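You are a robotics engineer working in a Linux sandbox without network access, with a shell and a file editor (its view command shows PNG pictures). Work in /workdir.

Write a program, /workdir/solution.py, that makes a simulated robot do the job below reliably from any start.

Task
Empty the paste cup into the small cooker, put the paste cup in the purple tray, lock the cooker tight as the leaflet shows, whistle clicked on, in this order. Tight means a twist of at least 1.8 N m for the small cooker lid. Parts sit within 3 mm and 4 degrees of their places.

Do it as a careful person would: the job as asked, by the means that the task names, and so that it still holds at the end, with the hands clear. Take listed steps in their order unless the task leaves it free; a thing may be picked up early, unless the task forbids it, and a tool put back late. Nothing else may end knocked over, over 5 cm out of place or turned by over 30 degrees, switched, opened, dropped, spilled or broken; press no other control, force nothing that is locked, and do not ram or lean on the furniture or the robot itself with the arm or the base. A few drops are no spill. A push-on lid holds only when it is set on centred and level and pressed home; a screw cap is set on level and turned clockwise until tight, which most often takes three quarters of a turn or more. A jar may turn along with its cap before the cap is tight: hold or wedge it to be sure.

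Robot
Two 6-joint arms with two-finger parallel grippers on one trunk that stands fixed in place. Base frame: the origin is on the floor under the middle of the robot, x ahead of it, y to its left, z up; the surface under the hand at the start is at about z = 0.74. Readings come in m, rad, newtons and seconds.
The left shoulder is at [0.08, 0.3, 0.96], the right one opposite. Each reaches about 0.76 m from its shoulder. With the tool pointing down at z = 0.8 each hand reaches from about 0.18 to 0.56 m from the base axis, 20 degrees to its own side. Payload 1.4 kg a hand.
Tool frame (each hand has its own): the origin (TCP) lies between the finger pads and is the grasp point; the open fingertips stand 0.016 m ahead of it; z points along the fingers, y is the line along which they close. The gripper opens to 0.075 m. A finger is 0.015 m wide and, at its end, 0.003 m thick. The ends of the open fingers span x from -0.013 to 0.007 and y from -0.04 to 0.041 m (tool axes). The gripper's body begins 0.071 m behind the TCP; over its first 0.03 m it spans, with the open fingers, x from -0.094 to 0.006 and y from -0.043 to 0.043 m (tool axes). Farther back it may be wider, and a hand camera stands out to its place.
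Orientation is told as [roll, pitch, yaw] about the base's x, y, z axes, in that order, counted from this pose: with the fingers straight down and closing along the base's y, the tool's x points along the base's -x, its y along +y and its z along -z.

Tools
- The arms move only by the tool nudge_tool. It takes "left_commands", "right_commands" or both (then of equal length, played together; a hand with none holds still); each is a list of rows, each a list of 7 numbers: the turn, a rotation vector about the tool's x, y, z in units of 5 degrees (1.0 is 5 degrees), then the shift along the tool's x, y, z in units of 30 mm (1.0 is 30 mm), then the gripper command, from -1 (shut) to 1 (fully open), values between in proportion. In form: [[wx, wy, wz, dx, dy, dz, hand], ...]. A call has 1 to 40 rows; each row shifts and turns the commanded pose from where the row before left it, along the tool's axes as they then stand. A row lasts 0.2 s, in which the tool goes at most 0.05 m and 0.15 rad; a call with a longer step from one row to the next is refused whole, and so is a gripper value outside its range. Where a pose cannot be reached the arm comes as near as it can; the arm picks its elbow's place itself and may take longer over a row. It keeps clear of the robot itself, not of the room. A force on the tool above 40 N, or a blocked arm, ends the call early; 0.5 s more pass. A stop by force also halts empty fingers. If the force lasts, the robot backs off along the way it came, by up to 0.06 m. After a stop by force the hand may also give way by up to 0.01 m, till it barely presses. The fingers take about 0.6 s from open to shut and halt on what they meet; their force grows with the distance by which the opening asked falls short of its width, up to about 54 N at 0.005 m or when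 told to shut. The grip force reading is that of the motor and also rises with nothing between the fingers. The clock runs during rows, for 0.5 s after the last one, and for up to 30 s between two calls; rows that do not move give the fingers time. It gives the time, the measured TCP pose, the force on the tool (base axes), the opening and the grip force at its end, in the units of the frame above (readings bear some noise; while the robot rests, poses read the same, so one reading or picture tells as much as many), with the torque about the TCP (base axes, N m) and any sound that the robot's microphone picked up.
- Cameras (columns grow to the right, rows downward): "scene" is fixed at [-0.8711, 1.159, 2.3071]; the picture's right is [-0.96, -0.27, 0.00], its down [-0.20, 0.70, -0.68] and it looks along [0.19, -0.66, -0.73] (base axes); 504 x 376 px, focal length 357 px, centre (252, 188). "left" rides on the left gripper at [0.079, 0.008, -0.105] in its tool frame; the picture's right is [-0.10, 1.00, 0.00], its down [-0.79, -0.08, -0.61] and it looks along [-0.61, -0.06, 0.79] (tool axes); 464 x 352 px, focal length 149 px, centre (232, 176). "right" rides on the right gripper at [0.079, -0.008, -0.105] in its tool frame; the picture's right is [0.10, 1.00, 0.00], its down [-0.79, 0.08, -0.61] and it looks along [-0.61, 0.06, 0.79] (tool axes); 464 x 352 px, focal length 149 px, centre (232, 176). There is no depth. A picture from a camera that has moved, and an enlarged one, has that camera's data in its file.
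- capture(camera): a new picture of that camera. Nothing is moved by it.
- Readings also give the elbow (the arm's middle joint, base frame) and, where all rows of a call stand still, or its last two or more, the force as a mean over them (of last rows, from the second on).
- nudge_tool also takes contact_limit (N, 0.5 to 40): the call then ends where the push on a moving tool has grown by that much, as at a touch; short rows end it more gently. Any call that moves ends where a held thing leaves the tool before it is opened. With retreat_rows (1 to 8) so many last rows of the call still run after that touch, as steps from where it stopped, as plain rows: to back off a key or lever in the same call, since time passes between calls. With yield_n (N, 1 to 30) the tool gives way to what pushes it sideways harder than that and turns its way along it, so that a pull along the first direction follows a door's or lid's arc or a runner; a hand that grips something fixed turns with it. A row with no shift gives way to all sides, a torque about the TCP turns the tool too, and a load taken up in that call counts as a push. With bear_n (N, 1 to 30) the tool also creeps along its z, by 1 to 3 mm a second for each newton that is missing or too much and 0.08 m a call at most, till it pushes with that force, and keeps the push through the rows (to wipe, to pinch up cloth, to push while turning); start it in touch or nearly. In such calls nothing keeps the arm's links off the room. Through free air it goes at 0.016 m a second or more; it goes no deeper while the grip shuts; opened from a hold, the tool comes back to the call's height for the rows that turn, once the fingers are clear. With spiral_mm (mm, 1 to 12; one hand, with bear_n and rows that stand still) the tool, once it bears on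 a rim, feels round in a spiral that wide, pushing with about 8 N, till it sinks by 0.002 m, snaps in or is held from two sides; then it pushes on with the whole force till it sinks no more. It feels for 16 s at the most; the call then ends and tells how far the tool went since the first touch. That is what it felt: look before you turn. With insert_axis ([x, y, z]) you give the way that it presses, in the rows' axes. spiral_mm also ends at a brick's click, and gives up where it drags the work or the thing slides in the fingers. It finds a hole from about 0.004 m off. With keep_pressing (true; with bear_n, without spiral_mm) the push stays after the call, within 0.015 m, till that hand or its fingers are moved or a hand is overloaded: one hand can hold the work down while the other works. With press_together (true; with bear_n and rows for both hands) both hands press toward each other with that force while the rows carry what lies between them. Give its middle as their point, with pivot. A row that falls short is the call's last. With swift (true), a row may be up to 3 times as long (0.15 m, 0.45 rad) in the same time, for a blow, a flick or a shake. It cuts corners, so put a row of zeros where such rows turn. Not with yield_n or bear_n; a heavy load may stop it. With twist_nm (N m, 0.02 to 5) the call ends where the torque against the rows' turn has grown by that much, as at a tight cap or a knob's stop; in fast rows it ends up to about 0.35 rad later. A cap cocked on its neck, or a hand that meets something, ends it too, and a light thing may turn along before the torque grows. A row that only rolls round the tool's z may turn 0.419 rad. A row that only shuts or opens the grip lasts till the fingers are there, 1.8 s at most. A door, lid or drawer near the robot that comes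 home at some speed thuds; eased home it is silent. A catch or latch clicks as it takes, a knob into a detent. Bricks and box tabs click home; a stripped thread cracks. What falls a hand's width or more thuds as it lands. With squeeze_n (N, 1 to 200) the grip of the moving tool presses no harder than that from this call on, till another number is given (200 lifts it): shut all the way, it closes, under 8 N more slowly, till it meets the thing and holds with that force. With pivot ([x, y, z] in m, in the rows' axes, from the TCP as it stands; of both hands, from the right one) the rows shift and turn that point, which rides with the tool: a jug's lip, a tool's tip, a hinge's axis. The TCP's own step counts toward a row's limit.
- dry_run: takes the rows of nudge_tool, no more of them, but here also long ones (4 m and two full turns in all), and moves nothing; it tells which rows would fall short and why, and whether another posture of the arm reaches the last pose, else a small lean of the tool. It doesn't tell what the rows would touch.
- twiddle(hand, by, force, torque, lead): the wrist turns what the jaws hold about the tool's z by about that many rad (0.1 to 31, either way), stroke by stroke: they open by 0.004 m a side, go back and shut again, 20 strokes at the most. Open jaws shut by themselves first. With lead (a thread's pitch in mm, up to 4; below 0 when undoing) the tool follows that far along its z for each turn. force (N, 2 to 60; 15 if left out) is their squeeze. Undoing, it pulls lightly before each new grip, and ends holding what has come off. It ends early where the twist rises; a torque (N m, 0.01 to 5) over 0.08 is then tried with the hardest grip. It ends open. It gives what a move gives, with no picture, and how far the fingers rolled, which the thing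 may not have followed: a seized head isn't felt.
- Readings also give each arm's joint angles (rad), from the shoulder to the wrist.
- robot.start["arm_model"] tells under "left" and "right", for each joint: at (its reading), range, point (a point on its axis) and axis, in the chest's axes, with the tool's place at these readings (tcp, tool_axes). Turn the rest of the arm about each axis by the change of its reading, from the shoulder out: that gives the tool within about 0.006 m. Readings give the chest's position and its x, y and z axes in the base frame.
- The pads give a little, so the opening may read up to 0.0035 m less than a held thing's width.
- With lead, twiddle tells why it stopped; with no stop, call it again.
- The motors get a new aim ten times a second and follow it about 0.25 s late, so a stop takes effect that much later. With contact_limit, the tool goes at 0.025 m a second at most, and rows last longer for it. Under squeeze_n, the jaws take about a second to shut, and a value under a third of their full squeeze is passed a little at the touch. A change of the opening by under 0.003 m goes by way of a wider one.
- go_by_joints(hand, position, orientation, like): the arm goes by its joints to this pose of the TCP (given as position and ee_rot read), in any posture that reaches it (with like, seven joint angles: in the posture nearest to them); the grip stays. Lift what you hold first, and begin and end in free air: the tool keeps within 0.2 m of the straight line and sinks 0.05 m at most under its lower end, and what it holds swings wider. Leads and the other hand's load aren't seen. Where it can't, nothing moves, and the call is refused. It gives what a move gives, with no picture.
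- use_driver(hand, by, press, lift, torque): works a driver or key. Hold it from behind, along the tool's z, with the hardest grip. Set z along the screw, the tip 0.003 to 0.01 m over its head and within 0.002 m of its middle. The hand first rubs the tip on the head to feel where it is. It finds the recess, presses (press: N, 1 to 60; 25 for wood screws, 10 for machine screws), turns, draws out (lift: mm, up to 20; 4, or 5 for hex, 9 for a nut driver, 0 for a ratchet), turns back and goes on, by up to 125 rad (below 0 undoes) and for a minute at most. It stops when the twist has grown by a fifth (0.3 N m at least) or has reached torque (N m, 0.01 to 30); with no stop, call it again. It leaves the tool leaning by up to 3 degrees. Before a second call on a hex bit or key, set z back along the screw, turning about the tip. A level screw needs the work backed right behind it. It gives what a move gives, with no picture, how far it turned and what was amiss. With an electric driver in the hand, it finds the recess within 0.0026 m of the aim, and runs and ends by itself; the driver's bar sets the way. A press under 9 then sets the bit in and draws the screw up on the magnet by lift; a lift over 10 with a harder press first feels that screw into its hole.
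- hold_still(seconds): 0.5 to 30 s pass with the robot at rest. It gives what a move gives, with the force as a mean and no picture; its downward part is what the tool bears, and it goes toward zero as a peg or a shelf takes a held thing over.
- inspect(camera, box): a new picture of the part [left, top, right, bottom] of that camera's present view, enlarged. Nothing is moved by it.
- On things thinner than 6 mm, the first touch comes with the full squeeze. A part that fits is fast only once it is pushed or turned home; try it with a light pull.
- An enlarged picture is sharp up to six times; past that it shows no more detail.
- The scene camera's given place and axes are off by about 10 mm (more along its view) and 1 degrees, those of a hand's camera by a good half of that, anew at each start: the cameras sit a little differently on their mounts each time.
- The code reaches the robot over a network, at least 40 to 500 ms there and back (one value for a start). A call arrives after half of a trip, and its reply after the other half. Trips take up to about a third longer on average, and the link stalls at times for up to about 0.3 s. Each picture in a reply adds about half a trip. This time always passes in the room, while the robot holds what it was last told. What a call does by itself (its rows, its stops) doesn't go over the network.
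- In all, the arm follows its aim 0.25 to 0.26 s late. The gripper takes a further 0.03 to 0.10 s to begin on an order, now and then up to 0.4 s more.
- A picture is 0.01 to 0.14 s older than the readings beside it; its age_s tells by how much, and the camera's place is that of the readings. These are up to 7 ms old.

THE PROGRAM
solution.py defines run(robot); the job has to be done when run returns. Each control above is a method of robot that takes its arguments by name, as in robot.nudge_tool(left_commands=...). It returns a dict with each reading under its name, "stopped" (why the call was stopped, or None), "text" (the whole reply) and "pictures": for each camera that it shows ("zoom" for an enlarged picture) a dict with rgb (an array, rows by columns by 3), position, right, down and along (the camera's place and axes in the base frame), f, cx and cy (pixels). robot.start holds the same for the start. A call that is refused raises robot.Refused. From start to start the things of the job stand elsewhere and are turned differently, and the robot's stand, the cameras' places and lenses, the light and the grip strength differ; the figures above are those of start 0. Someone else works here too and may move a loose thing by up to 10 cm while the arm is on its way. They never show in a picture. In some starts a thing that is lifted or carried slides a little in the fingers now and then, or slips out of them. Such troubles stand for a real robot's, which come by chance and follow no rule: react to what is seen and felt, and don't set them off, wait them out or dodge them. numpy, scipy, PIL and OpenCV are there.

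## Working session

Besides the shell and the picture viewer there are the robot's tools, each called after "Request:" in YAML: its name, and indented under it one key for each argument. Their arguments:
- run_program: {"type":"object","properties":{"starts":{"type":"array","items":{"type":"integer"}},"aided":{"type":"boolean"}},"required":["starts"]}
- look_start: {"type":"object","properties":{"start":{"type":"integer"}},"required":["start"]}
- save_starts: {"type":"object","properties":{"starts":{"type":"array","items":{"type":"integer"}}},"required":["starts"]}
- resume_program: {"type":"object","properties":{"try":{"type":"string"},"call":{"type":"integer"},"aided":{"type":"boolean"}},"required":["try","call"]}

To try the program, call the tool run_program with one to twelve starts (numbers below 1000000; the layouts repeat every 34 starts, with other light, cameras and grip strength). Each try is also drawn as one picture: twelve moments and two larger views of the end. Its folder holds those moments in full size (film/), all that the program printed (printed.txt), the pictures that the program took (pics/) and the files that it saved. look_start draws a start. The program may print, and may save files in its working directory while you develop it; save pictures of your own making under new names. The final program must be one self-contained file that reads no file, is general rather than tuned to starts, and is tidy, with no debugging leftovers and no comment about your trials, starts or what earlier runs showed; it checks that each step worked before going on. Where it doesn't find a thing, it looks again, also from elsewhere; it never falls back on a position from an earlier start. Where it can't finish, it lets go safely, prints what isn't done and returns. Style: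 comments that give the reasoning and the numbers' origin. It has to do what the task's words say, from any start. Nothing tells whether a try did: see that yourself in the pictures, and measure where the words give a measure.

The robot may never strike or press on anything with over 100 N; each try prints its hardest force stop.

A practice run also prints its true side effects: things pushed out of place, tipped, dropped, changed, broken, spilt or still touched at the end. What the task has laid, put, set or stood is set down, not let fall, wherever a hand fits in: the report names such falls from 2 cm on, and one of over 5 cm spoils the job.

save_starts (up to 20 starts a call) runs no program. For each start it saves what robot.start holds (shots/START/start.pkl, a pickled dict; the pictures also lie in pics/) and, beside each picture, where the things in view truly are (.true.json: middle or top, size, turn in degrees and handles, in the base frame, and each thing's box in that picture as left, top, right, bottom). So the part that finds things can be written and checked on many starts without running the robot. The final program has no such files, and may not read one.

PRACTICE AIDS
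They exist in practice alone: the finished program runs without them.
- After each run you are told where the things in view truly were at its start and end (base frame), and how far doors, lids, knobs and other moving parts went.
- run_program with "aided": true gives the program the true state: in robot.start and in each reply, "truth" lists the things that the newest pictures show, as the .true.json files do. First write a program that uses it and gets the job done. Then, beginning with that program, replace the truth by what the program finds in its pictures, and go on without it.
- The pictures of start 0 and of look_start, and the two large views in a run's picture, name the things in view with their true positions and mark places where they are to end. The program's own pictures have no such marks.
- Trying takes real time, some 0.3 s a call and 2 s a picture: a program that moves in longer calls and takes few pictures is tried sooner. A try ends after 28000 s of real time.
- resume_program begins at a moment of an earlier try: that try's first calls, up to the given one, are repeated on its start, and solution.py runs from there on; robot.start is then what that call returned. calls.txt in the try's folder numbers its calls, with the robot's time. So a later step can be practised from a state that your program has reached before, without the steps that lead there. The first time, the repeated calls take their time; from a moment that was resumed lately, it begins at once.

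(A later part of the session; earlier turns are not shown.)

View /workdir/runs/046_start206/film.png

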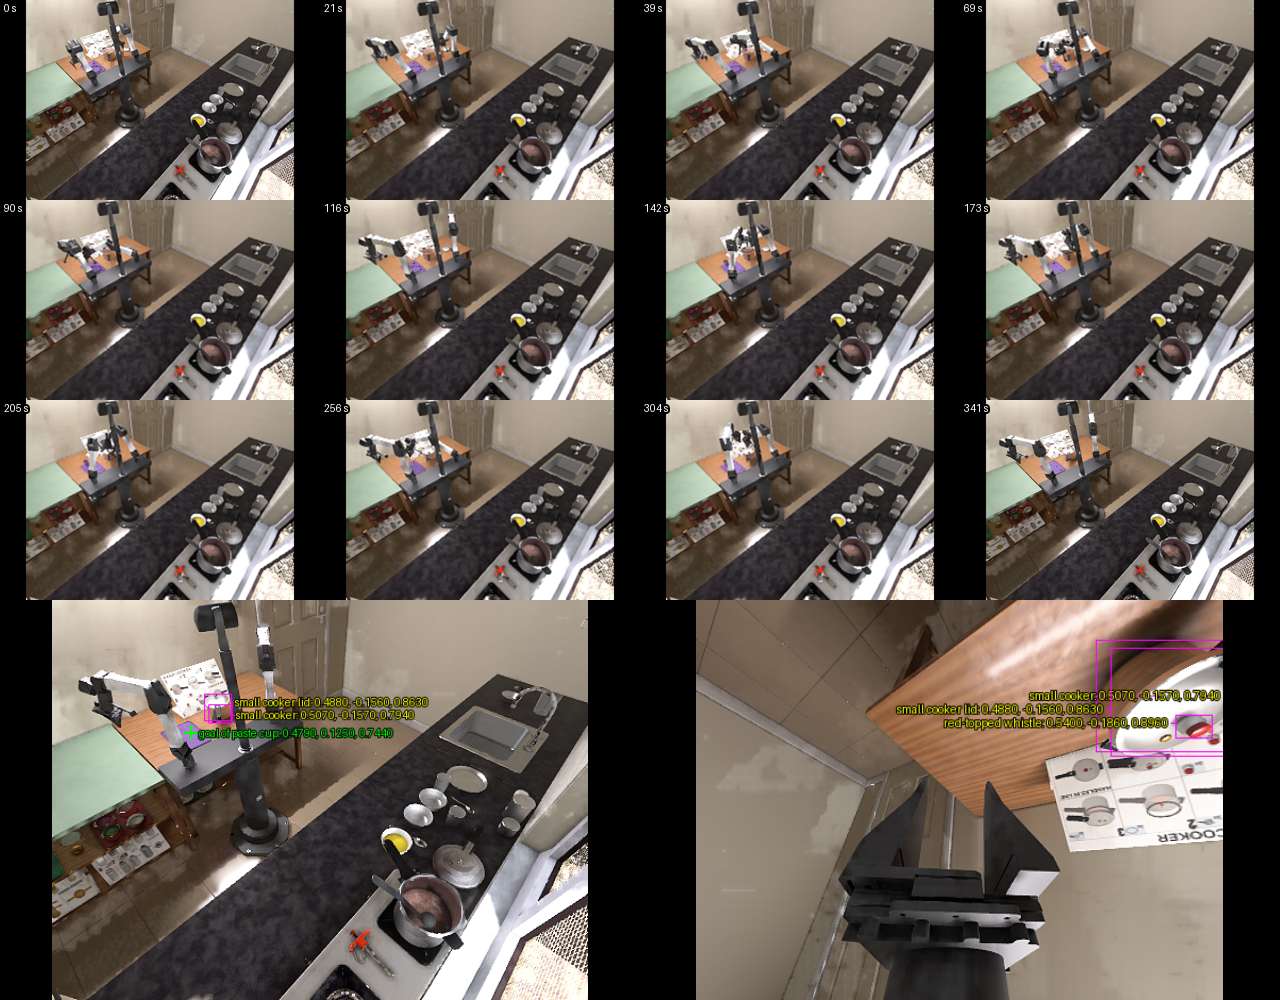

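View /workdir/runs/046_start204/film.png

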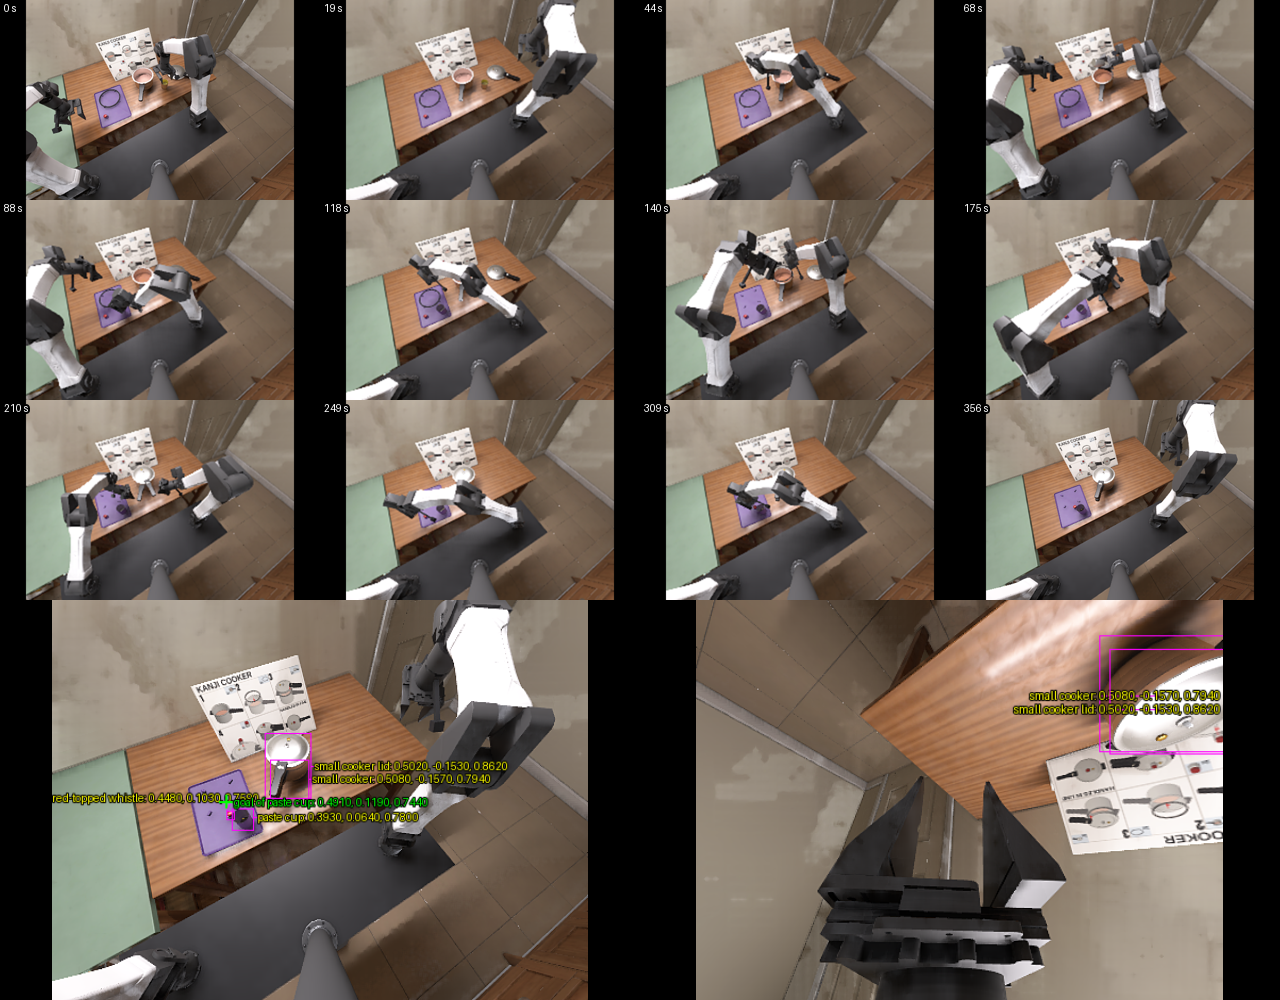

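```bash
cd /workdir && ls runs/046_start206 && ls runs/046_start206/pics | grep png | tr '\n' ' ' && wc src/*.py
```

```text
calls.txt
film
film.png
pics
printed.txt
solution.py
000_left.png 000_right.png 000_scene.png 001_zoom.png 002_zoom.png 004_right.png 005_left.png 008_right.png 010_left.png 013_right.png 015_left.png 018_right.png 020_zoom.png 027_zoom.png 033_zoom.png 034_left.png 045_zoom.png 050_left.png 051_zoom.png 053_zoom.png 063_left.png 064_zoom.png 065_zoom.png 069_right.png 072_zoom.png 076_zoom.png 080_left.png 081_zoom.png 084_zoom.png 085_zoom.png 089_zoom.png 092_right.png 094_zoom.png 106_left.png 107_zoom.png 111_zoom.png 114_zoom.png 116_zoom.png 118_zoom.png 120_zoom.png 123_zoom.png 126_zoom.png 128_zoom.png 130_zoom.png 132_zoom.png 137_zoom.png 172_right.png 176_right.png 178_zoom.png 182_zoom.png 186_left.png 187_zoom.png 190_zoom.png 191_zoom.png 193_zoom.png 194_zoom.png 202_zoom.png 204_zoom.png 205_zoom.png 207_zoom.png 208_zoom.png 215_zoom.png 218_zoom.png 219_zoom.png 230_right.png 232_left.png 233_zoom.png     24    104    704 src/00_head.py
    89    322   2451 src/10_geometry.py
   270   1868  14469 src/20_arm.py
   330   2271  17370 src/30_things.py
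   493   3921  30902 src/40_vision.py
   379   3073  23324 src/50_plan.py
   359   2305  19347 src/60_hands.py
   315   1920  16707 src/70_job.py
  2259  15784 125274 total
```

```bash
cd /workdir && cat src/70_job.py
```

```text
# ----------------------------------------------------------------------- job

class Job(Hands):
    """The steps in the order of the task and of the leaflet. Each may be called again after a trouble."""

    def __init__(self, robot):
        super().__init__(robot)
        self.twist = 0.0  # the most that the lid has been felt to bear

    def survey(self):
        world = self.world
        things = [thing for thing in world.things if thing.edges]
        if world.tray.pose is None:
            for arm in self.arms:
                any(world.calibrate(arm) for _ in range(2))
            self.motors.follow({arm: np.linspace(arm.q, lookout(arm, *LOOKOUTS[0]), 20) for arm in self.arms})
        self.search(things)
        world.place_leaflet(self.first_pictures[-4:])  # again, now that the things have calibrated the arms
        posts = upright(*origin(world.gasket.world())[:2], TABLE, heading(world.tray.world()) + 45 * DEG)
        world.put(world.posts, posts, np.zeros(6), world.tray)
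        feet = np.vstack([place(thing.world(), thing.skin[(thing.skin[:, 2] == 0) & (
            (length(thing.skin) < 0.1) | (thing is world.tray))]) for thing in things])[:, :2]
        world.area = feet.min(0) + 0.02, feet.max(0) - 0.02

    def aim_cup(self):
        """Hold the cup over the pot, tipped by 30 degrees, well short of running. Gives the poses of the pour."""
        cup, pot = self.world.cup, self.world.pot
        arm = cup.holder()
        score, poses = self.plan.pour(arm, cup.pose)
        if not np.isfinite(score):
            self.free_hands()
            raise Trouble("the cup cannot be tipped over the pot as it is held")
        before, path = pot.world(), arm.solve(pot.world() @ poses @ invert(cup.pose))
        watcher = self.watch(arm, place(before, pot.skin), path[[0, 3, 7, -1]])
        self.motors.follow({arm: path[:4]}, 0.5)
        secure = self.secure(arm, cup)
        if not secure or pot not in self.scan(watcher) or not self.unmoved(pot, before):
            self.motors.follow({arm: path[3::-1]}, 0.5)
            if secure:
                raise Trouble("the pot is not where it was")
            self.free_hands()
            raise Trouble("the cup has slid in the fingers")
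        return poses

    def empty_cup(self):
        cup, pot = self.world.cup, self.world.pot
        cup.full = True
        for _ in range(3):
            if not cup.holder():
                if lean(cup.world()) > 45 * DEG:
                    raise Trouble("the cup has fallen over with the paste in it")
                self.pick(cup, *self.plan.transfer(cup, self.plan.tray_places))
        if not cup.holder():
            raise Trouble("the cup keeps moving")
        arm, poses = cup.holder(), self.aim_cup()
        path = arm.solve(pot.world() @ poses @ invert(cup.pose))
        self.motors.follow({arm: path[4:]}, 0.28)
        # The paste is thick: it gets time, and a light shake for what clings.
        self.motors.send({arm: [arm.command]}, rest=20)
        self.motors.follow({arm: path[[-2, -1, -2, -1]]}, 0.8)
        self.motors.send({arm: [arm.command]}, rest=15)
        cup.full, cup.weight = False, 0.6
        self.bear(cup)
        cup.spots = [(STEEL, points, weight) for _, points, weight in cup.spots]
        self.motors.follow({arm: path[::-1]}, 0.6)
        self.see(arm, cup)

    def cup_in_tray(self):
        cup = self.world.cup
        return self.world.in_tray(origin(cup.world())) and lean(cup.world()) < 10 * DEG

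    def stow_cup(self):
        world, cup = self.world, self.world.cup
        self.fetch(cup, self.plan.tray_places)
        self.set_down(cup, self.plan.tray_places)
        arm = self.look_at(cup)
        if not self.cup_in_tray():
            raise Trouble("the cup does not stand in the tray")
        # From above, paste colours the whole inside of the cup; a drop on the lip hardly counts.
        inside = [(YELLOW, np.vstack([ring(radius, 0.072, 12) for radius in (0.007, 0.014, 0.02)]), 1)]
        if world.shoot(arm, world.frame(arm, [cup])).spot_score(invert(arm.camera()) @ cup.world(), inside) > 0.15:
            raise Trouble("there is still paste in the cup", redo=self.empty_cup)

    def seated(self, thing, support, height, play, tilt=3.0):
        """Whether a thing is within its play of a support's axis, within 4 mm of a height, and level to a tilt."""
        pose = invert(support.world()) @ thing.world()
        return length(origin(pose)[:2]) < play and abs(pose[2, 3] - height) < 0.004 and lean(pose) < tilt * DEG

    def lay_gasket(self):
        gasket, pot = self.world.gasket, self.world.pot
        # The outer finger comes to rest on the rim or just inside it, with the gasket in its recess or just over it.
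        goal = Goal(pot, shift(z=POT_TOP)[None], entry=0.0)
        self.fetch(gasket, lambda: goal)
        arm, (_, seat, watcher) = gasket.holder(), self.carry(gasket, lambda: goal)
        self.lower(gasket, goal, seat, watcher)
        if not self.seated(gasket, pot, POT_TOP - 0.0005, 0.0025):
            raise Trouble("the gasket has strayed on the way down")
        self.release(gasket, pot, opening=0.013)  # any wider, and that finger would shove the pot
        seen = any(gasket in self.see(eye, gasket, pot) for eye in (watcher, arm))
        if not seen or not self.seated(gasket, pot, GASKET_SEAT, 0.003):
            raise Trouble("the gasket does not lie in its seat")

    def seat_gasket(self):
        world, gasket, pot = self.world, self.world.gasket, self.world.pot
        pot.spots[0] = (GLOSS, *pot.spots[0][1:])  # from now on the rim may look black as well as grey
        # One that has slipped into its recess, which leaves it 1.5 mm of play, is best left there.
        if gasket.holder() or not self.seated(gasket, pot, GASKET_SEAT, 0.0015):
            self.lay_gasket()
        elif gasket.parent is None:
            world.put(gasket, gasket.world(), spread(1, 0, 1, 2), pot)

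    def level_lid(self, watcher, tilt):
        """Press the lowered lid level, twice if need be. Gives whether it is then seated to within a tilt."""
        lid, pot, arm = self.world.lid, self.world.pot, self.world.lid.holder()
        self.see(watcher, lid, pot)
        for _ in range(2):
            now = invert(pot.world()) @ lid.world()
            level = pot.world() @ upright(*origin(now)[:2], LID_SEAT, heading(now))
            arm.force, arm.point = -3 * UP, origin(lid.pose)
            self.motors.follow({arm: self.plan.line(arm, level @ invert(lid.pose))}, 0.15, touch=True)
            self.check_grip(arm, lid)
            if lid in self.see(watcher, lid, pot) and self.seated(lid, pot, LID_SEAT, 0.005, tilt):
                return True
        return False

    def set_lid(self):
        gasket, lid, pot = self.world.gasket, self.world.lid, self.world.pot
        if pot.parent is lid:
            return
        # The far side goes in first. Weight on the handle tips a loose lid, which then cocks with that side on the rim.
        seat = upright(0, 0, LID_SEAT, LOCK_TURN) @ shift(-0.08) @ turn(1, -1.5 * DEG) @ shift(0.08)
        goal = Goal(pot, seat[None], entry=0.008)
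        self.fetch(lid, lambda: goal)
        gasket.hidden = pot.hidden = False
        arm, (_, seat, watcher) = lid.holder(), self.carry(lid, lambda: goal)
        if not self.seated(gasket, pot, GASKET_SEAT, 0.004):
            raise Trouble("the gasket has left its seat", redo=self.seat_gasket)
        gasket.hidden = True
        # Let go askew, it would topple. The camera tells its tilt to a degree; cocked on the rim, it leans by 2.
        for tilt in (1.1, 1.2, 1.3, 1.4):
            self.lower(lid, goal, seat, watcher)
            if self.level_lid(watcher, tilt):
                break
            self.bear(lid)
            self.rise(arm, 0.02)
        else:
            raise Trouble("the lid does not go into its seat")
        # The first 10 degrees take little twist and bring the lugs under the rim; then it must not be lifted again.
        arc = pot.world() @ turn(2, np.linspace(0, -10, 11) * DEG) @ invert(pot.world())
        try:
            self.motors.follow({arm: arm.solve(arc @ arm.tool())}, 0.15, touch=True)
        finally:
            self.release(lid, pot)
        self.see(watcher, lid, pot)

    def lock_angle(self):
        return -heading(self.world.pot.pose)

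    def squeeze(self, roles, poses):
        """Push the lid's handle on in short steps until it stands. Gives the handles' angles and the twist felt."""
        pot, radius = self.world.pot.world(), roles[0][2]
        angles, push, hold, twist, stops = np.array([0, self.lock_angle()]), 0.4, np.inf, 0.0, 0
        while push < 1.6 * TWIST and stops < 4:
            # Both hands push along one line, so that the cooker does not slide.
            across, goal = (pot @ turn(2, angles.mean()))[:3, 1], angles[1] - LOCK_STEP
            for (arm, *_), torque in zip(roles, (min(push, hold), -push)):
                arm.force, arm.point = torque / radius * across, PUSH_POINT
            try:
                self.motors.shove({arm: self.plan.line(arm, tool) for arm, tool in poses(0, goal).items()})
            except Trouble as trouble:
                if isinstance(trouble, NoWay):  # friction helps the hand that holds, so that one can do with less
                    hold = min(push, hold) - 0.4
                stops += 1
                continue
            x, y, z = np.transpose([place(invert(pot) @ arm.tool(), PUSH_POINT[None])[0] for arm, *_ in roles])
            before, now = angles, np.arctan2(y + [0.014, -0.014], x)
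            if now[1] - now[0] < -8 * DEG or abs(z - [PUSH_HEIGHT[1], PUSH_HEIGHT[-1]]).max() > 0.013:
                break  # a hand has slipped off, or there is no stop
            # Friction makes the hand that pushes read high, and the one that holds read low.
            felt = [abs(arm.wrench[2] + np.cross(origin(arm.tool() - pot), arm.wrench[3:])[2]) for arm in self.arms]
            angles, twist = now, max(twist, np.mean(felt))
            headway = np.diff(before - now)[0] / LOCK_STEP
            if (twist if stops else min(felt)) > TWIST and headway < 0.4:
                break
            push += 0.05 + 0.35 * np.clip(1 - headway, 0, 1)
        for arm in self.arms:
            arm.force = np.zeros(3)
        return angles, twist

    def tight(self):
        return self.lock_angle() < 6 * DEG and self.twist > TIGHT

    def tighten(self):
        """One hand's shut fingers stop the pot's handle while the other's push the lid's handle onto it."""
        world, plan, lid, pot = self.world, self.plan, self.world.lid, self.world.pot
        if self.tight():
            return
        roles = plan.pushers(pot.world(), self.lock_angle())
        if roles is None:
            raise Trouble("the handles are out of reach")

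        def poses(pot_angle, lid_angle):
            return {arm: plan.push_poses(pot.world(), way, pot_angle if way > 0 else lid_angle, *pose)
                    for arm, way, *pose in roles}

        for arm, *_ in roles:
            q = arm.solve(shift(z=0.05) @ poses(-8 * DEG, self.lock_angle() + 8 * DEG)[arm])
            if arm is roles[0][0]:
                self.make_way(arm, q)
            arm.opening = 0.0
            self.travel(arm, q)
        beside = poses(-5 * DEG, self.lock_angle() + 5 * DEG)
        self.motors.follow({arm: plan.line(arm, tool) for arm, tool in beside.items()}, 0.3)
        for arm, tool in beside.items():
            if length(origin(arm.tool() - tool)) > 0.015:
                raise Trouble("something is in the way beside the handles")
            self.settle(arm, PUSH_POINT, place(tool, PUSH_POINT[None])[0], gauge(tool, 6, 4, 2))
        touching = poses(0, self.lock_angle())
        self.motors.follow({arm: plan.line(arm, tool) for arm, tool in touching.items()}, 0.15, touch=True)
        angles, twist = self.squeeze(roles, poses)
        self.twist = max(self.twist, twist)
        apart = poses(angles[0] - 6 * DEG, angles[1] + 6 * DEG)
        if twist > 1.0:  # else the hands may have pushed nothing but air
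            world.couple(pot.world() @ turn(2, angles[1]), max(angles[1] - angles[0], 0))
        self.motors.send({arm: np.linspace(arm.command, arm.aim(arm.solve(tool)), 8) for arm, tool in apart.items()})
        for arm in self.arms:
            self.rise(arm, 0.07, 0.4)
        self.look_at(lid)
        if self.lock_angle() < 6 * DEG and self.twist < 1.0:
            world.put(pot, pot.world(), spread(0.2, 3, 3, 0.3))
            pot.hidden = True
            raise Trouble("the lid turns freely", redo=self.set_lid)
        if not self.tight():
            raise Trouble("the lid is not tight")
        print("The lid is locked; the twist read %.1f N m." % self.twist)

    def press_whistle(self):
        """Press the whistle onto the pin, at one spot after another until it is heard to snap."""
        whistle, lid = self.world.whistle, self.world.lid
        # At first it is only lowered half way onto the pin, so that it presses little if it misses.
        goal = Goal(lid, shift(z=PIN_TOP - 0.005)[None], entry=0.005)
        self.fetch(whistle, lambda: goal)
        _, seat, watcher = self.carry(whistle, lambda: goal)
        self.motors.heard = ""
        # It finds the pin from 2.8 mm off. The hand's camera tells distances worst, so these are tried first.
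        aside = (seat @ invert(whistle.pose))[:3, 1]
        for offset in ((0, 0), (4, 0), (-4, 0), (2, 3), (-2, -3), (2, -3), (-2, 3), (8, 0), (-8, 0)):
            way = np.dot(offset, [np.cross(aside, UP), aside]) / 1000
            self.lower(whistle, goal, shift(*way[:2]) @ seat, watcher)
            for force in (1, 3, 5, 8):
                self.press(whistle, force)
                if "snap" in self.motors.heard:
                    print("The whistle has clicked on.")
                    self.press(whistle, 0)
                    return self.release(whistle, lid)
            self.bear(whistle)
            self.rise(whistle.holder(), 0.012)
        raise Trouble("the whistle has not clicked on")

    def click_whistle(self):
        whistle, lid = self.world.whistle, self.world.lid
        if whistle.parent is not lid:
            self.press_whistle()
        self.world.put(whistle, lid.world() @ shift(z=WHISTLE_SEAT), spread(1, 0, 1, 2), lid)
        self.look_at(whistle)

    def check_cup(self):
        """The hands, and others, have worked beside the cup since it was put away."""
        if not self.world.cup.holder():
            self.look_at(self.world.cup)
        if self.world.cup.holder() or not self.cup_in_tray():
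            self.stow_cup()

    def withdraw(self):
        with contextlib.suppress(Trouble):
            self.free_hands()
        for arm in self.arms:
            self.park(arm)
            thing = self.world.held(arm)
            if thing:  # no proper place was found for it, so it is lowered to the table where it is parked
                self.rise(arm, TABLE - place(thing.world(), thing.skin)[:, 2].min())
                self.release(thing)

    def work(self, steps):
        """Carry out steps of (method, things needed, words) in order. Gives the words for those not done."""
        methods, index, fresh = [step[0] for step in steps], 0, True
        troubles = dict.fromkeys(methods, 0)
        while index < len(steps) and max(troubles.values()) < 6:
            method, needed, _ = steps[index]
            try:
                if not fresh:
                    self.recover(needed, again=troubles[method] % 3 == 2)
                method()
                index, fresh = index + 1, True
            except Trouble as trouble:
                print("Trouble: %s." % trouble)
                troubles[method] += 1
                index, fresh = methods.index(trouble.redo or method), False
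        return [words for _, _, words in steps[index:]]


def run(robot):
    job = Job(robot)
    tray, pot, lid, cup, gasket, whistle, *_ = job.world.things
    undone = job.work([
        (job.survey, [], "find the things"),
        (job.empty_cup, [cup, pot], "empty the paste cup into the cooker"),
        (job.stow_cup, [cup, tray], "put the cup in the tray"),
        (job.seat_gasket, [gasket, pot], "lay the gasket in the rim"),
        (job.set_lid, [lid, pot], "set the lid on"),
        (job.tighten, [lid], "turn the lid tight"),
        (job.click_whistle, [whistle, lid], "click the whistle on"),
        (job.check_cup, [cup, tray], "see that the cup still stands in the tray")])
    undone += job.work([(job.withdraw, [], "clear the hands")])
    print("Not done: %s." % "; ".join(undone) if undone else "All steps are done.")
```

```bash
cd /workdir && cat src/60_hands.py
```

```text
# ------------------------------------------------------------ looking, handling

# Places of the left hand (x, y, z, tilt) from which its camera looks over the table; the right one's are mirrored.
LOOKOUTS = [(0.33, 0.3, 1.08, 20), (0.35, 0.1, 1.05, 18), (0.44, 0.42, 1.0, 12), (0.42, 0.2, 1.02, 12),
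            (0.5, 0.15, 0.99, 32), (0.5, 0.45, 0.99, 32), (0.28, 0.45, 1.04, 5), (0.28, 0.1, 1.04, 5)]
HOVER = 0.012  # a thing is lined up this far above its first touch; the hand's height scatters by up to 6 mm
BEYOND = 0.004  # and it is lowered this much too far, so that it surely touches


def lookout(arm, x, y, z, tilt):
    return arm.solve(hand(x, y * arm.side, z, 0, tilt * DEG))


def gauge(tool, ahead, aside, up):
    """Turns a miss into multiples of what is allowed (mm): level along the hand, along its jaws, and upward."""
    jaws = tool[:3, 1]
    return np.array([np.cross(jaws, [0, 0, 1]) / ahead, jaws / aside, [0, 0, 1 / up]]) * 1000


class Hands:
    """Looks, grasps and set-downs, each checked before the next begins."""

    def __init__(self, robot):
        self.motors = Motors(robot)
        self.world = World(self.motors)
        self.plan = Planner(self.world)
        self.arms = self.motors.arms
        self.first_pictures = []
        self.fall = None  # the point at which to look first for a thing that has left the hand

    def travel(self, arm, *postures):
        """Go to the first of some postures to which the way is direct, or failing that, to which there is any."""
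        for detours, q in [(False, q) for q in postures] + [(True, q) for q in postures[:2]]:
            if abs(q - arm.q).max() < 1.5 * DEG:
                return
            path = self.plan.route(arm, q, detours)
            if path is not None:
                return self.motors.follow({arm: path}, 0.65 if self.world.held(arm) else 1.0)
        raise NoWay("no free way was found")

    def straight(self, arm, tool, pace=0.3):
        self.motors.follow({arm: self.plan.line(arm, tool)}, pace)

    def rise(self, arm, height, pace=0.3):
        """Lift the hand straight up, as far toward a height as the arm can."""
        tools = shift(z=np.linspace(height, 0, 9)) @ arm.tool()
        self.straight(arm, tools[np.argmax(arm.slack(arm.solve(tools)) > min(DEG, arm.slack(arm.q) - 1e-6))], pace)

    def park(self, arm):
        try:
            self.travel(arm, self.plan.aside(arm))
        except NoWay:  # the arms may be crossed
            for each in (self.plan.other(arm), arm):
                self.travel(each, self.plan.aside(each))

    def make_way(self, arm, *postures):
        """Park the other arm if it is near this one's way through some postures."""
        other = self.plan.other(arm)
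        way = np.vstack([np.linspace(a, b, 6)[1:] for a, b in zip((arm.q, *postures), postures)])
        if gap_between(self.plan.bulk(arm, way), self.plan.bulk(other, other.q)).min() < 0.06:
            self.park(other)

    def settle(self, arm, point, goal, allowed):
        """Bring a point of the tool to a place; `allowed` is a gauge for the miss.

        Friction leaves each joint about 0.25 degrees off. The wrist has the shortest lever, so it does
        the fine work, and the shoulder moves only for what the wrist cannot do.
        """
        for _ in range(4):
            miss = allowed @ (goal - place(arm.tool(), point[None])[0])
            if abs(miss).max() < 1:
                return
            slopes = allowed @ arm.jacobian(arm.q, point)
            for joints in ([3, 4], [1, 3, 4]):
                change = np.zeros(6)
                change[joints] = np.linalg.lstsq(slopes[:, joints], miss, rcond=None)[0]
                if abs(miss - slopes @ change).max() < 0.8:
                    break
            self.motors.adjust(arm, np.clip(change, -2 * DEG, 2 * DEG) * (abs(change) > 0.1 * DEG))

    def see(self, arm, *things):
        """Measure things in one enlarged picture; gives those that were found."""
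        picture = self.world.shoot(arm, self.world.frame(arm, things))
        return [thing for thing in things if self.world.find(picture, thing)]

    def scan(self, arm):
        """Measure all the loose things that a camera shows; gives those that were found."""
        world, picture = self.world, self.world.shoot(arm)
        if world.area is None:
            self.first_pictures.append(picture)
            world.place_leaflet(self.first_pictures[-4:])
        # What has been lost may cover other things, so it comes first; what lies on another thing comes last.
        things = [thing for thing in world.things if thing.edges and not thing.hidden and not thing.holder()]
        things.sort(key=lambda thing: -1 if thing.handled and thing.pose is None else thing.parent is not None)
        return [thing for thing in things if world.find(picture, thing)]

    def overlook(self, points, distance):
        """Bring the nearest empty hand's camera to look down on some points, and give that arm."""
        free = [arm for arm in self.arms if not self.world.held(arm)]
        arm = min(free, key=lambda arm: length(arm.base - points.mean(0)))
        views = self.plan.viewpoints(arm, points, distance, 15 * DEG)
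        self.make_way(arm, arm.q, *views[:1])
        self.travel(arm, *views)
        return arm

    def vantages(self):
        """Bring a camera to one place after another, first over and around where a thing fell; yields its arm."""
        if self.fall is not None:
            for middle in [self.fall, *place(upright(*self.fall, self.world.random.uniform(0, 2)), ring(0.1, 0, 3))]:
                with contextlib.suppress(Trouble):
                    yield self.overlook(middle + ring(0.12, 0, 8), 0.28)
        for spot, arm in itertools.product(LOOKOUTS, self.arms[::-1]):
            if not self.world.held(arm):
                with contextlib.suppress(Trouble):
                    self.make_way(arm, lookout(arm, *spot))
                    self.travel(arm, lookout(arm, *spot))
                    yield arm

    def search(self, needed):
        """Look over the table from one place after another until the needed things have been seen.

        The others may have been moved as well, so up to four looks are spent on them too.
        """
        unseen = {thing for thing in self.world.things
                  if thing.edges and not (thing.holder() or thing.hidden or thing.parent is self.world.lid)}
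        for looks, arm in enumerate(self.vantages(), 1):
            unseen -= set(self.scan(arm))
            if not unseen or looks >= 4 and unseen.isdisjoint(needed):
                break
        if not unseen.isdisjoint(needed):
            raise Trouble("not found: " + ", ".join(thing.name for thing in needed if thing in unseen))
        self.fall = None

    def look_at(self, thing):
        """Measure a thing from close above, and give the arm that looked."""
        arm = self.overlook(place(thing.world(), thing.skin), 0.2 + 0.6 * thing.size)
        seen = thing in self.scan(arm)
        if thing.side and thing.parent is None:  # it takes an enlarged picture to tell how it stands or lies
            seen |= self.world.detect(self.world.shoot(arm, self.world.frame(arm, [thing])), thing)
        elif thing.fallen and thing.parent is None:  # and how it lies on the pot
            seen |= thing in self.see(arm, thing, self.world.pot)
        if not seen:
            raise Trouble("the %s is not where it was" % thing.name)
        return arm

    def gripped(self, arm, thing):
        """The jaws show a thing's width to within the give of the pads, a sixth of it or 2.5 mm."""
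        width = self.plan.holds[thing].width
        return abs(arm.width - width) < max(0.0025, width / 6)

    def check_grip(self, arm, thing):
        if arm.width < 0.002:
            raise Trouble("the %s has left the hand" % thing.name)

    def secure(self, arm, thing):
        """Look whether a thing is still held as it was taken. One that has slid by half a pad may fall at any time."""
        self.check_grip(arm, thing)
        seen = thing is self.world.lid or self.see(arm, thing)  # a hand sees its lid at too flat an angle
        return seen and self.gripped(arm, thing) and length(origin(invert(thing.pose)) - thing.taken) < 0.008

    def unmoved(self, thing, before):
        step = difference(before, thing.world())
        return length(step[3:]) < 0.02 and length(step[:3]) < 10 * DEG

    def grasp_pose(self, thing, tool):
        """A grasp in the base frame, raised if the fingertips would dig into the table or clamp the pot's rim."""
        pose = thing.world() @ tool
        half = self.plan.holds[thing].opening / 2
        tips = place(pose, np.array(list(itertools.product((0.0056, -0.0044), (-half, half), [0.016]))))
        return shift(z=max(0, self.world.floor(origin(pose)) - tips[:, 2].min())) @ pose

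    def pick(self, thing, arm, tool):
        """Grasp a thing, the tool at a pose in its frame, and lift it. The hand stays empty if it moves or slides."""
        world, hold, before = self.world, self.plan.holds[thing], thing.world()
        high = arm.solve(backed(before @ tool, [0.11, 0.09, 0.075, RISE[-1], 0.15]))
        room = self.plan.clearance(arm, high, hold.opening)
        high = high[np.argmax((arm.slack(high) > 0.9 * SLACK) & (room > 0.4 * ROOM))]
        self.make_way(arm, high, arm.solve(before @ tool))
        arm.opening = hold.opening
        self.travel(arm, high)
        # From high up the thing shows whole; the second look, close by, leaves little way to err on.
        for height in (place(before, thing.skin)[:, 2].max() - origin(before @ tool)[2] + 0.03, 0):
            if thing not in (self.scan(arm) if height else self.see(arm, thing)):
                raise Trouble("the %s is not where it was" % thing.name)
            if not self.unmoved(thing, before):
                return self.rise(arm, 0.04 * (not height))
            thing.handled = thing.handled or not height
            self.straight(arm, backed(self.grasp_pose(thing, tool), height))
        pose = self.grasp_pose(thing, tool)
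        if length(origin(arm.tool() - pose)) > 0.012:  # friction alone leaves it up to 9 mm off
            arm.snags.append(arm.q)
            raise Trouble("something is in the way of the hand")
        self.settle(arm, np.zeros(3), origin(pose), gauge(pose, *hold.allowed))
        self.motors.jaws(arm, 0.0)
        if not self.gripped(arm, thing):
            raise Trouble("the grasp has missed the %s" % thing.name)
        # Shutting centres the thing between the pads; otherwise it stays as it stood.
        grip = invert(arm.tool()) @ thing.world()
        grip = shift(y=-(grip @ tool)[1, 3]) @ grip
        world.put(thing, arm.tool() @ grip, slip(1.8, 1, firm=0.6), arm)
        thing.taken = origin(invert(grip))
        self.bear(thing)
        world.loosen((arm, "joints"), 0.2 * abs(arm.sag(arm.q)))  # the links bend a little too, which no motor reads
        self.rise(arm, RISE[-1], 0.25)
        if not self.secure(arm, thing):
            self.free_hands()

    def watch(self, arm, points, postures):
        """Go to the first of some postures, and post the other hand to see some points meanwhile. Gives that arm."""
        self.make_way(arm, *postures)
        self.travel(arm, postures[0])
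        other = self.plan.other(arm)
        views = self.plan.viewpoints(other, points, 0.27, 42 * DEG, np.vstack(self.plan.bulk(arm, postures)))
        with contextlib.suppress(NoWay):  # it may see enough from where it is
            self.travel(other, *views)
        return other

    def aim(self, arm, thing, goal):
        """The best of a goal's poses for a thing as it is now held, relative to the goal's support."""
        yaws = turn(2, self.plan.holds[thing].yaws)
        score, tools = self.plan.access(arm, thing, goal, (yaws @ invert(thing.pose))[None])
        if not np.isfinite(score).any():
            return None
        best = score[:, 0].argmax()
        return goal.poses[best] @ tools[best, 0] @ thing.pose

    def carry(self, thing, make_goal):
        """Carry a held thing high over its goal and see that this is still there. Gives goal, seat and watcher."""
        arm = thing.holder()
        for _ in range(3):
            goal = make_goal()
            seat = self.aim(arm, thing, goal)
            if seat is None:
                raise Trouble("the %s cannot be brought to its place as it is held" % thing.name)
            before = goal.frame() @ seat
            points = place(before, thing.skin)
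            if goal.support:
                points = np.vstack([points, place(goal.frame(), goal.support.skin)])
            postures = arm.solve(shift(z=np.array([RISE[-1] - 0.01, 0])) @ before @ invert(thing.pose))
            watcher = self.watch(arm, points, postures)
            if goal.support not in [None, *self.scan(watcher)] and goal.support not in self.scan(arm):
                raise Trouble("the %s is not where it was" % goal.support.name)
            after = goal.frame() @ seat
            free = goal.entry is not None or self.plan.room_at(thing, after[None]) > 0.005
            if free and length(origin(after - before)) < 0.02:
                return goal, seat, watcher
        raise Trouble("the place for the %s keeps changing" % thing.name)

    def lower(self, thing, goal, seat, watcher):
        """Line a held thing up over its seat by sight, and lower it until it touches."""
        arm, exact, before = thing.holder(), goal.entry is not None, goal.frame() @ seat
        eyes = [watcher] if thing is self.world.lid else [watcher, arm]
        for looks in range(5 if exact else 1):
            self.check_grip(arm, thing)
            if exact and not self.gripped(arm, thing):
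                raise Trouble("the %s has slid in the fingers" % thing.name)
            if looks:
                seen = {each for eye in eyes for each in self.see(eye, goal.support, thing)}
                if thing not in seen or length(origin(goal.frame() @ seat - before)) > 0.02:
                    raise Trouble("the %s could not be lined up" % thing.name)
            else:
                for eye in eyes[-1:] if exact else eyes:
                    self.see(eye, thing)
            # The thing hovers on the arc along which the shoulder will lower it.
            point = origin(thing.pose)
            q = arm.solve(shift(z=goal.entry or 0.0) @ goal.frame() @ seat @ invert(thing.pose))
            arc = arm.jacobian(q, point)[:, 1]
            hover = arm.tool(q + SHOULDER * HOVER / arc[2])
            # It may miss that arc by 0.8 mm, a step of the sticky wrist, and be 7 mm off along it.
            allowed = np.array([[1, 0, -arc[0] / arc[2]], [0, 1, -arc[1] / arc[2]], [0, 0, 0.12]]) / 0.0008
            miss = abs(allowed @ origin(hover @ thing.pose - thing.world())).max()
            askew = length(difference(arm.tool(), hover)[:3]) > 2 * DEG
            if looks and miss < 1.15 + 0.15 * looks and not askew:
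                break
            if miss > 6 or askew or not looks:
                self.straight(arm, hover, 0.25)
            if exact:
                self.settle(arm, point, origin(hover @ thing.pose), allowed)
        self.motors.sink(arm, point, origin(thing.world() - goal.frame() @ seat)[2] + BEYOND)

    def bear(self, thing):
        """Take up a held thing's weight with the next move."""
        thing.holder().force, thing.holder().point = thing.weight * UP, place(thing.pose, thing.centre)[0]

    def press(self, thing, force):
        """Hand a held thing's weight over to its seat and press it down with some force more."""
        self.motors.exert(thing.holder(), -force * UP, origin(thing.pose))

    def release(self, thing, support=None, opening=None):
        """Let go of a thing that stands, and draw the hand away upward."""
        world, arm, pose = self.world, thing.holder(), thing.world()
        floor = world.floor(origin(pose))
        if support is None and lean(pose) > 45 * DEG:
            world.put(thing, shift(z=floor - place(pose, thing.skin)[:, 2].min()) @ pose, spread(5, 8, 5, 2))
        elif support is None:
            world.put(thing, upright(*origin(pose)[:2], floor, heading(pose)), spread(0.3, 3, 4, 0.5))
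        elif thing is world.lid:
            world.couple(pose, heading(invert(support.world()) @ pose))
        else:
            world.put(thing, pose, spread(2, 2, 2, 2), support)
        arm.force = np.zeros(3)
        self.motors.jaws(arm, opening or self.plan.holds[thing].opening)
        self.rise(arm, RISE[-1], 0.4)

    def set_down(self, thing, make_goal):
        """Set a held thing down on the table or in the tray."""
        self.lower(thing, *self.carry(thing, make_goal))
        self.press(thing, 0.3)
        self.release(thing)

    def free_hands(self, keep=None):
        for thing in self.world.things:
            if thing.holder() and thing is not keep:
                self.set_down(thing, lambda: self.plan.free_places(thing))

    def fetch(self, thing, make_goal):
        """Get a thing into a hand that can bring it to a goal, setting it down for a new grasp if need be."""
        self.free_hands(keep=thing)
        for _ in range(5):
            arm = thing.holder()
            if arm:
                if self.gripped(arm, thing) and self.aim(arm, thing, make_goal()) is not None:
                    return
                stopover = self.plan.stopover(thing, make_goal())
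                self.set_down(thing, lambda: stopover)
                self.look_at(thing)
            self.pick(thing, *self.plan.transfer(thing, make_goal, lambda: self.plan.stopover(thing, make_goal())))
        raise Trouble("the %s could not be fetched" % thing.name)

    def recover(self, needed, again):
        """After a trouble: note what is still held, draw both hands back, and look for the things needed next.

        If there is trouble `again` in the same step, the grasp may be to blame, so what is held is put down.
        """
        for arm in self.arms:
            thing = self.world.held(arm)
            if thing and arm.width > 0.002:
                self.bear(thing)
            else:
                arm.force = np.zeros(3)
                if thing:  # there is no telling how far it has rolled, and a flat thing may stick up beside the hand
                    thing.lost = thing.world()
                    self.fall = np.r_[origin(thing.lost)[:2], TABLE + POT_TOP * (not thing.side)]
                    thing.pose = thing.parent = thing = None
                    self.rise(arm, 0.08)
                elif arm.opening == 0 and arm.width > 0.002:
                    self.motors.jaws(arm, min(arm.width + 0.02, OPEN))
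            if self.plan.clearance(arm, arm.q, arm.width, thing, thing and thing.pose) < TRANSIT:
                self.rise(arm, 0.06)
        for arm in sorted(self.arms, key=lambda arm: self.world.held(arm) is not None):
            self.park(arm)
            if not self.world.held(arm) and arm.opening < OPEN:  # shut fingers hide the middle of the picture
                self.motors.jaws(arm, OPEN)
        self.search(needed)
        if again:
            self.free_hands()
        for thing in needed:
            if thing.handled and thing.parent is None:
                self.look_at(thing)
```

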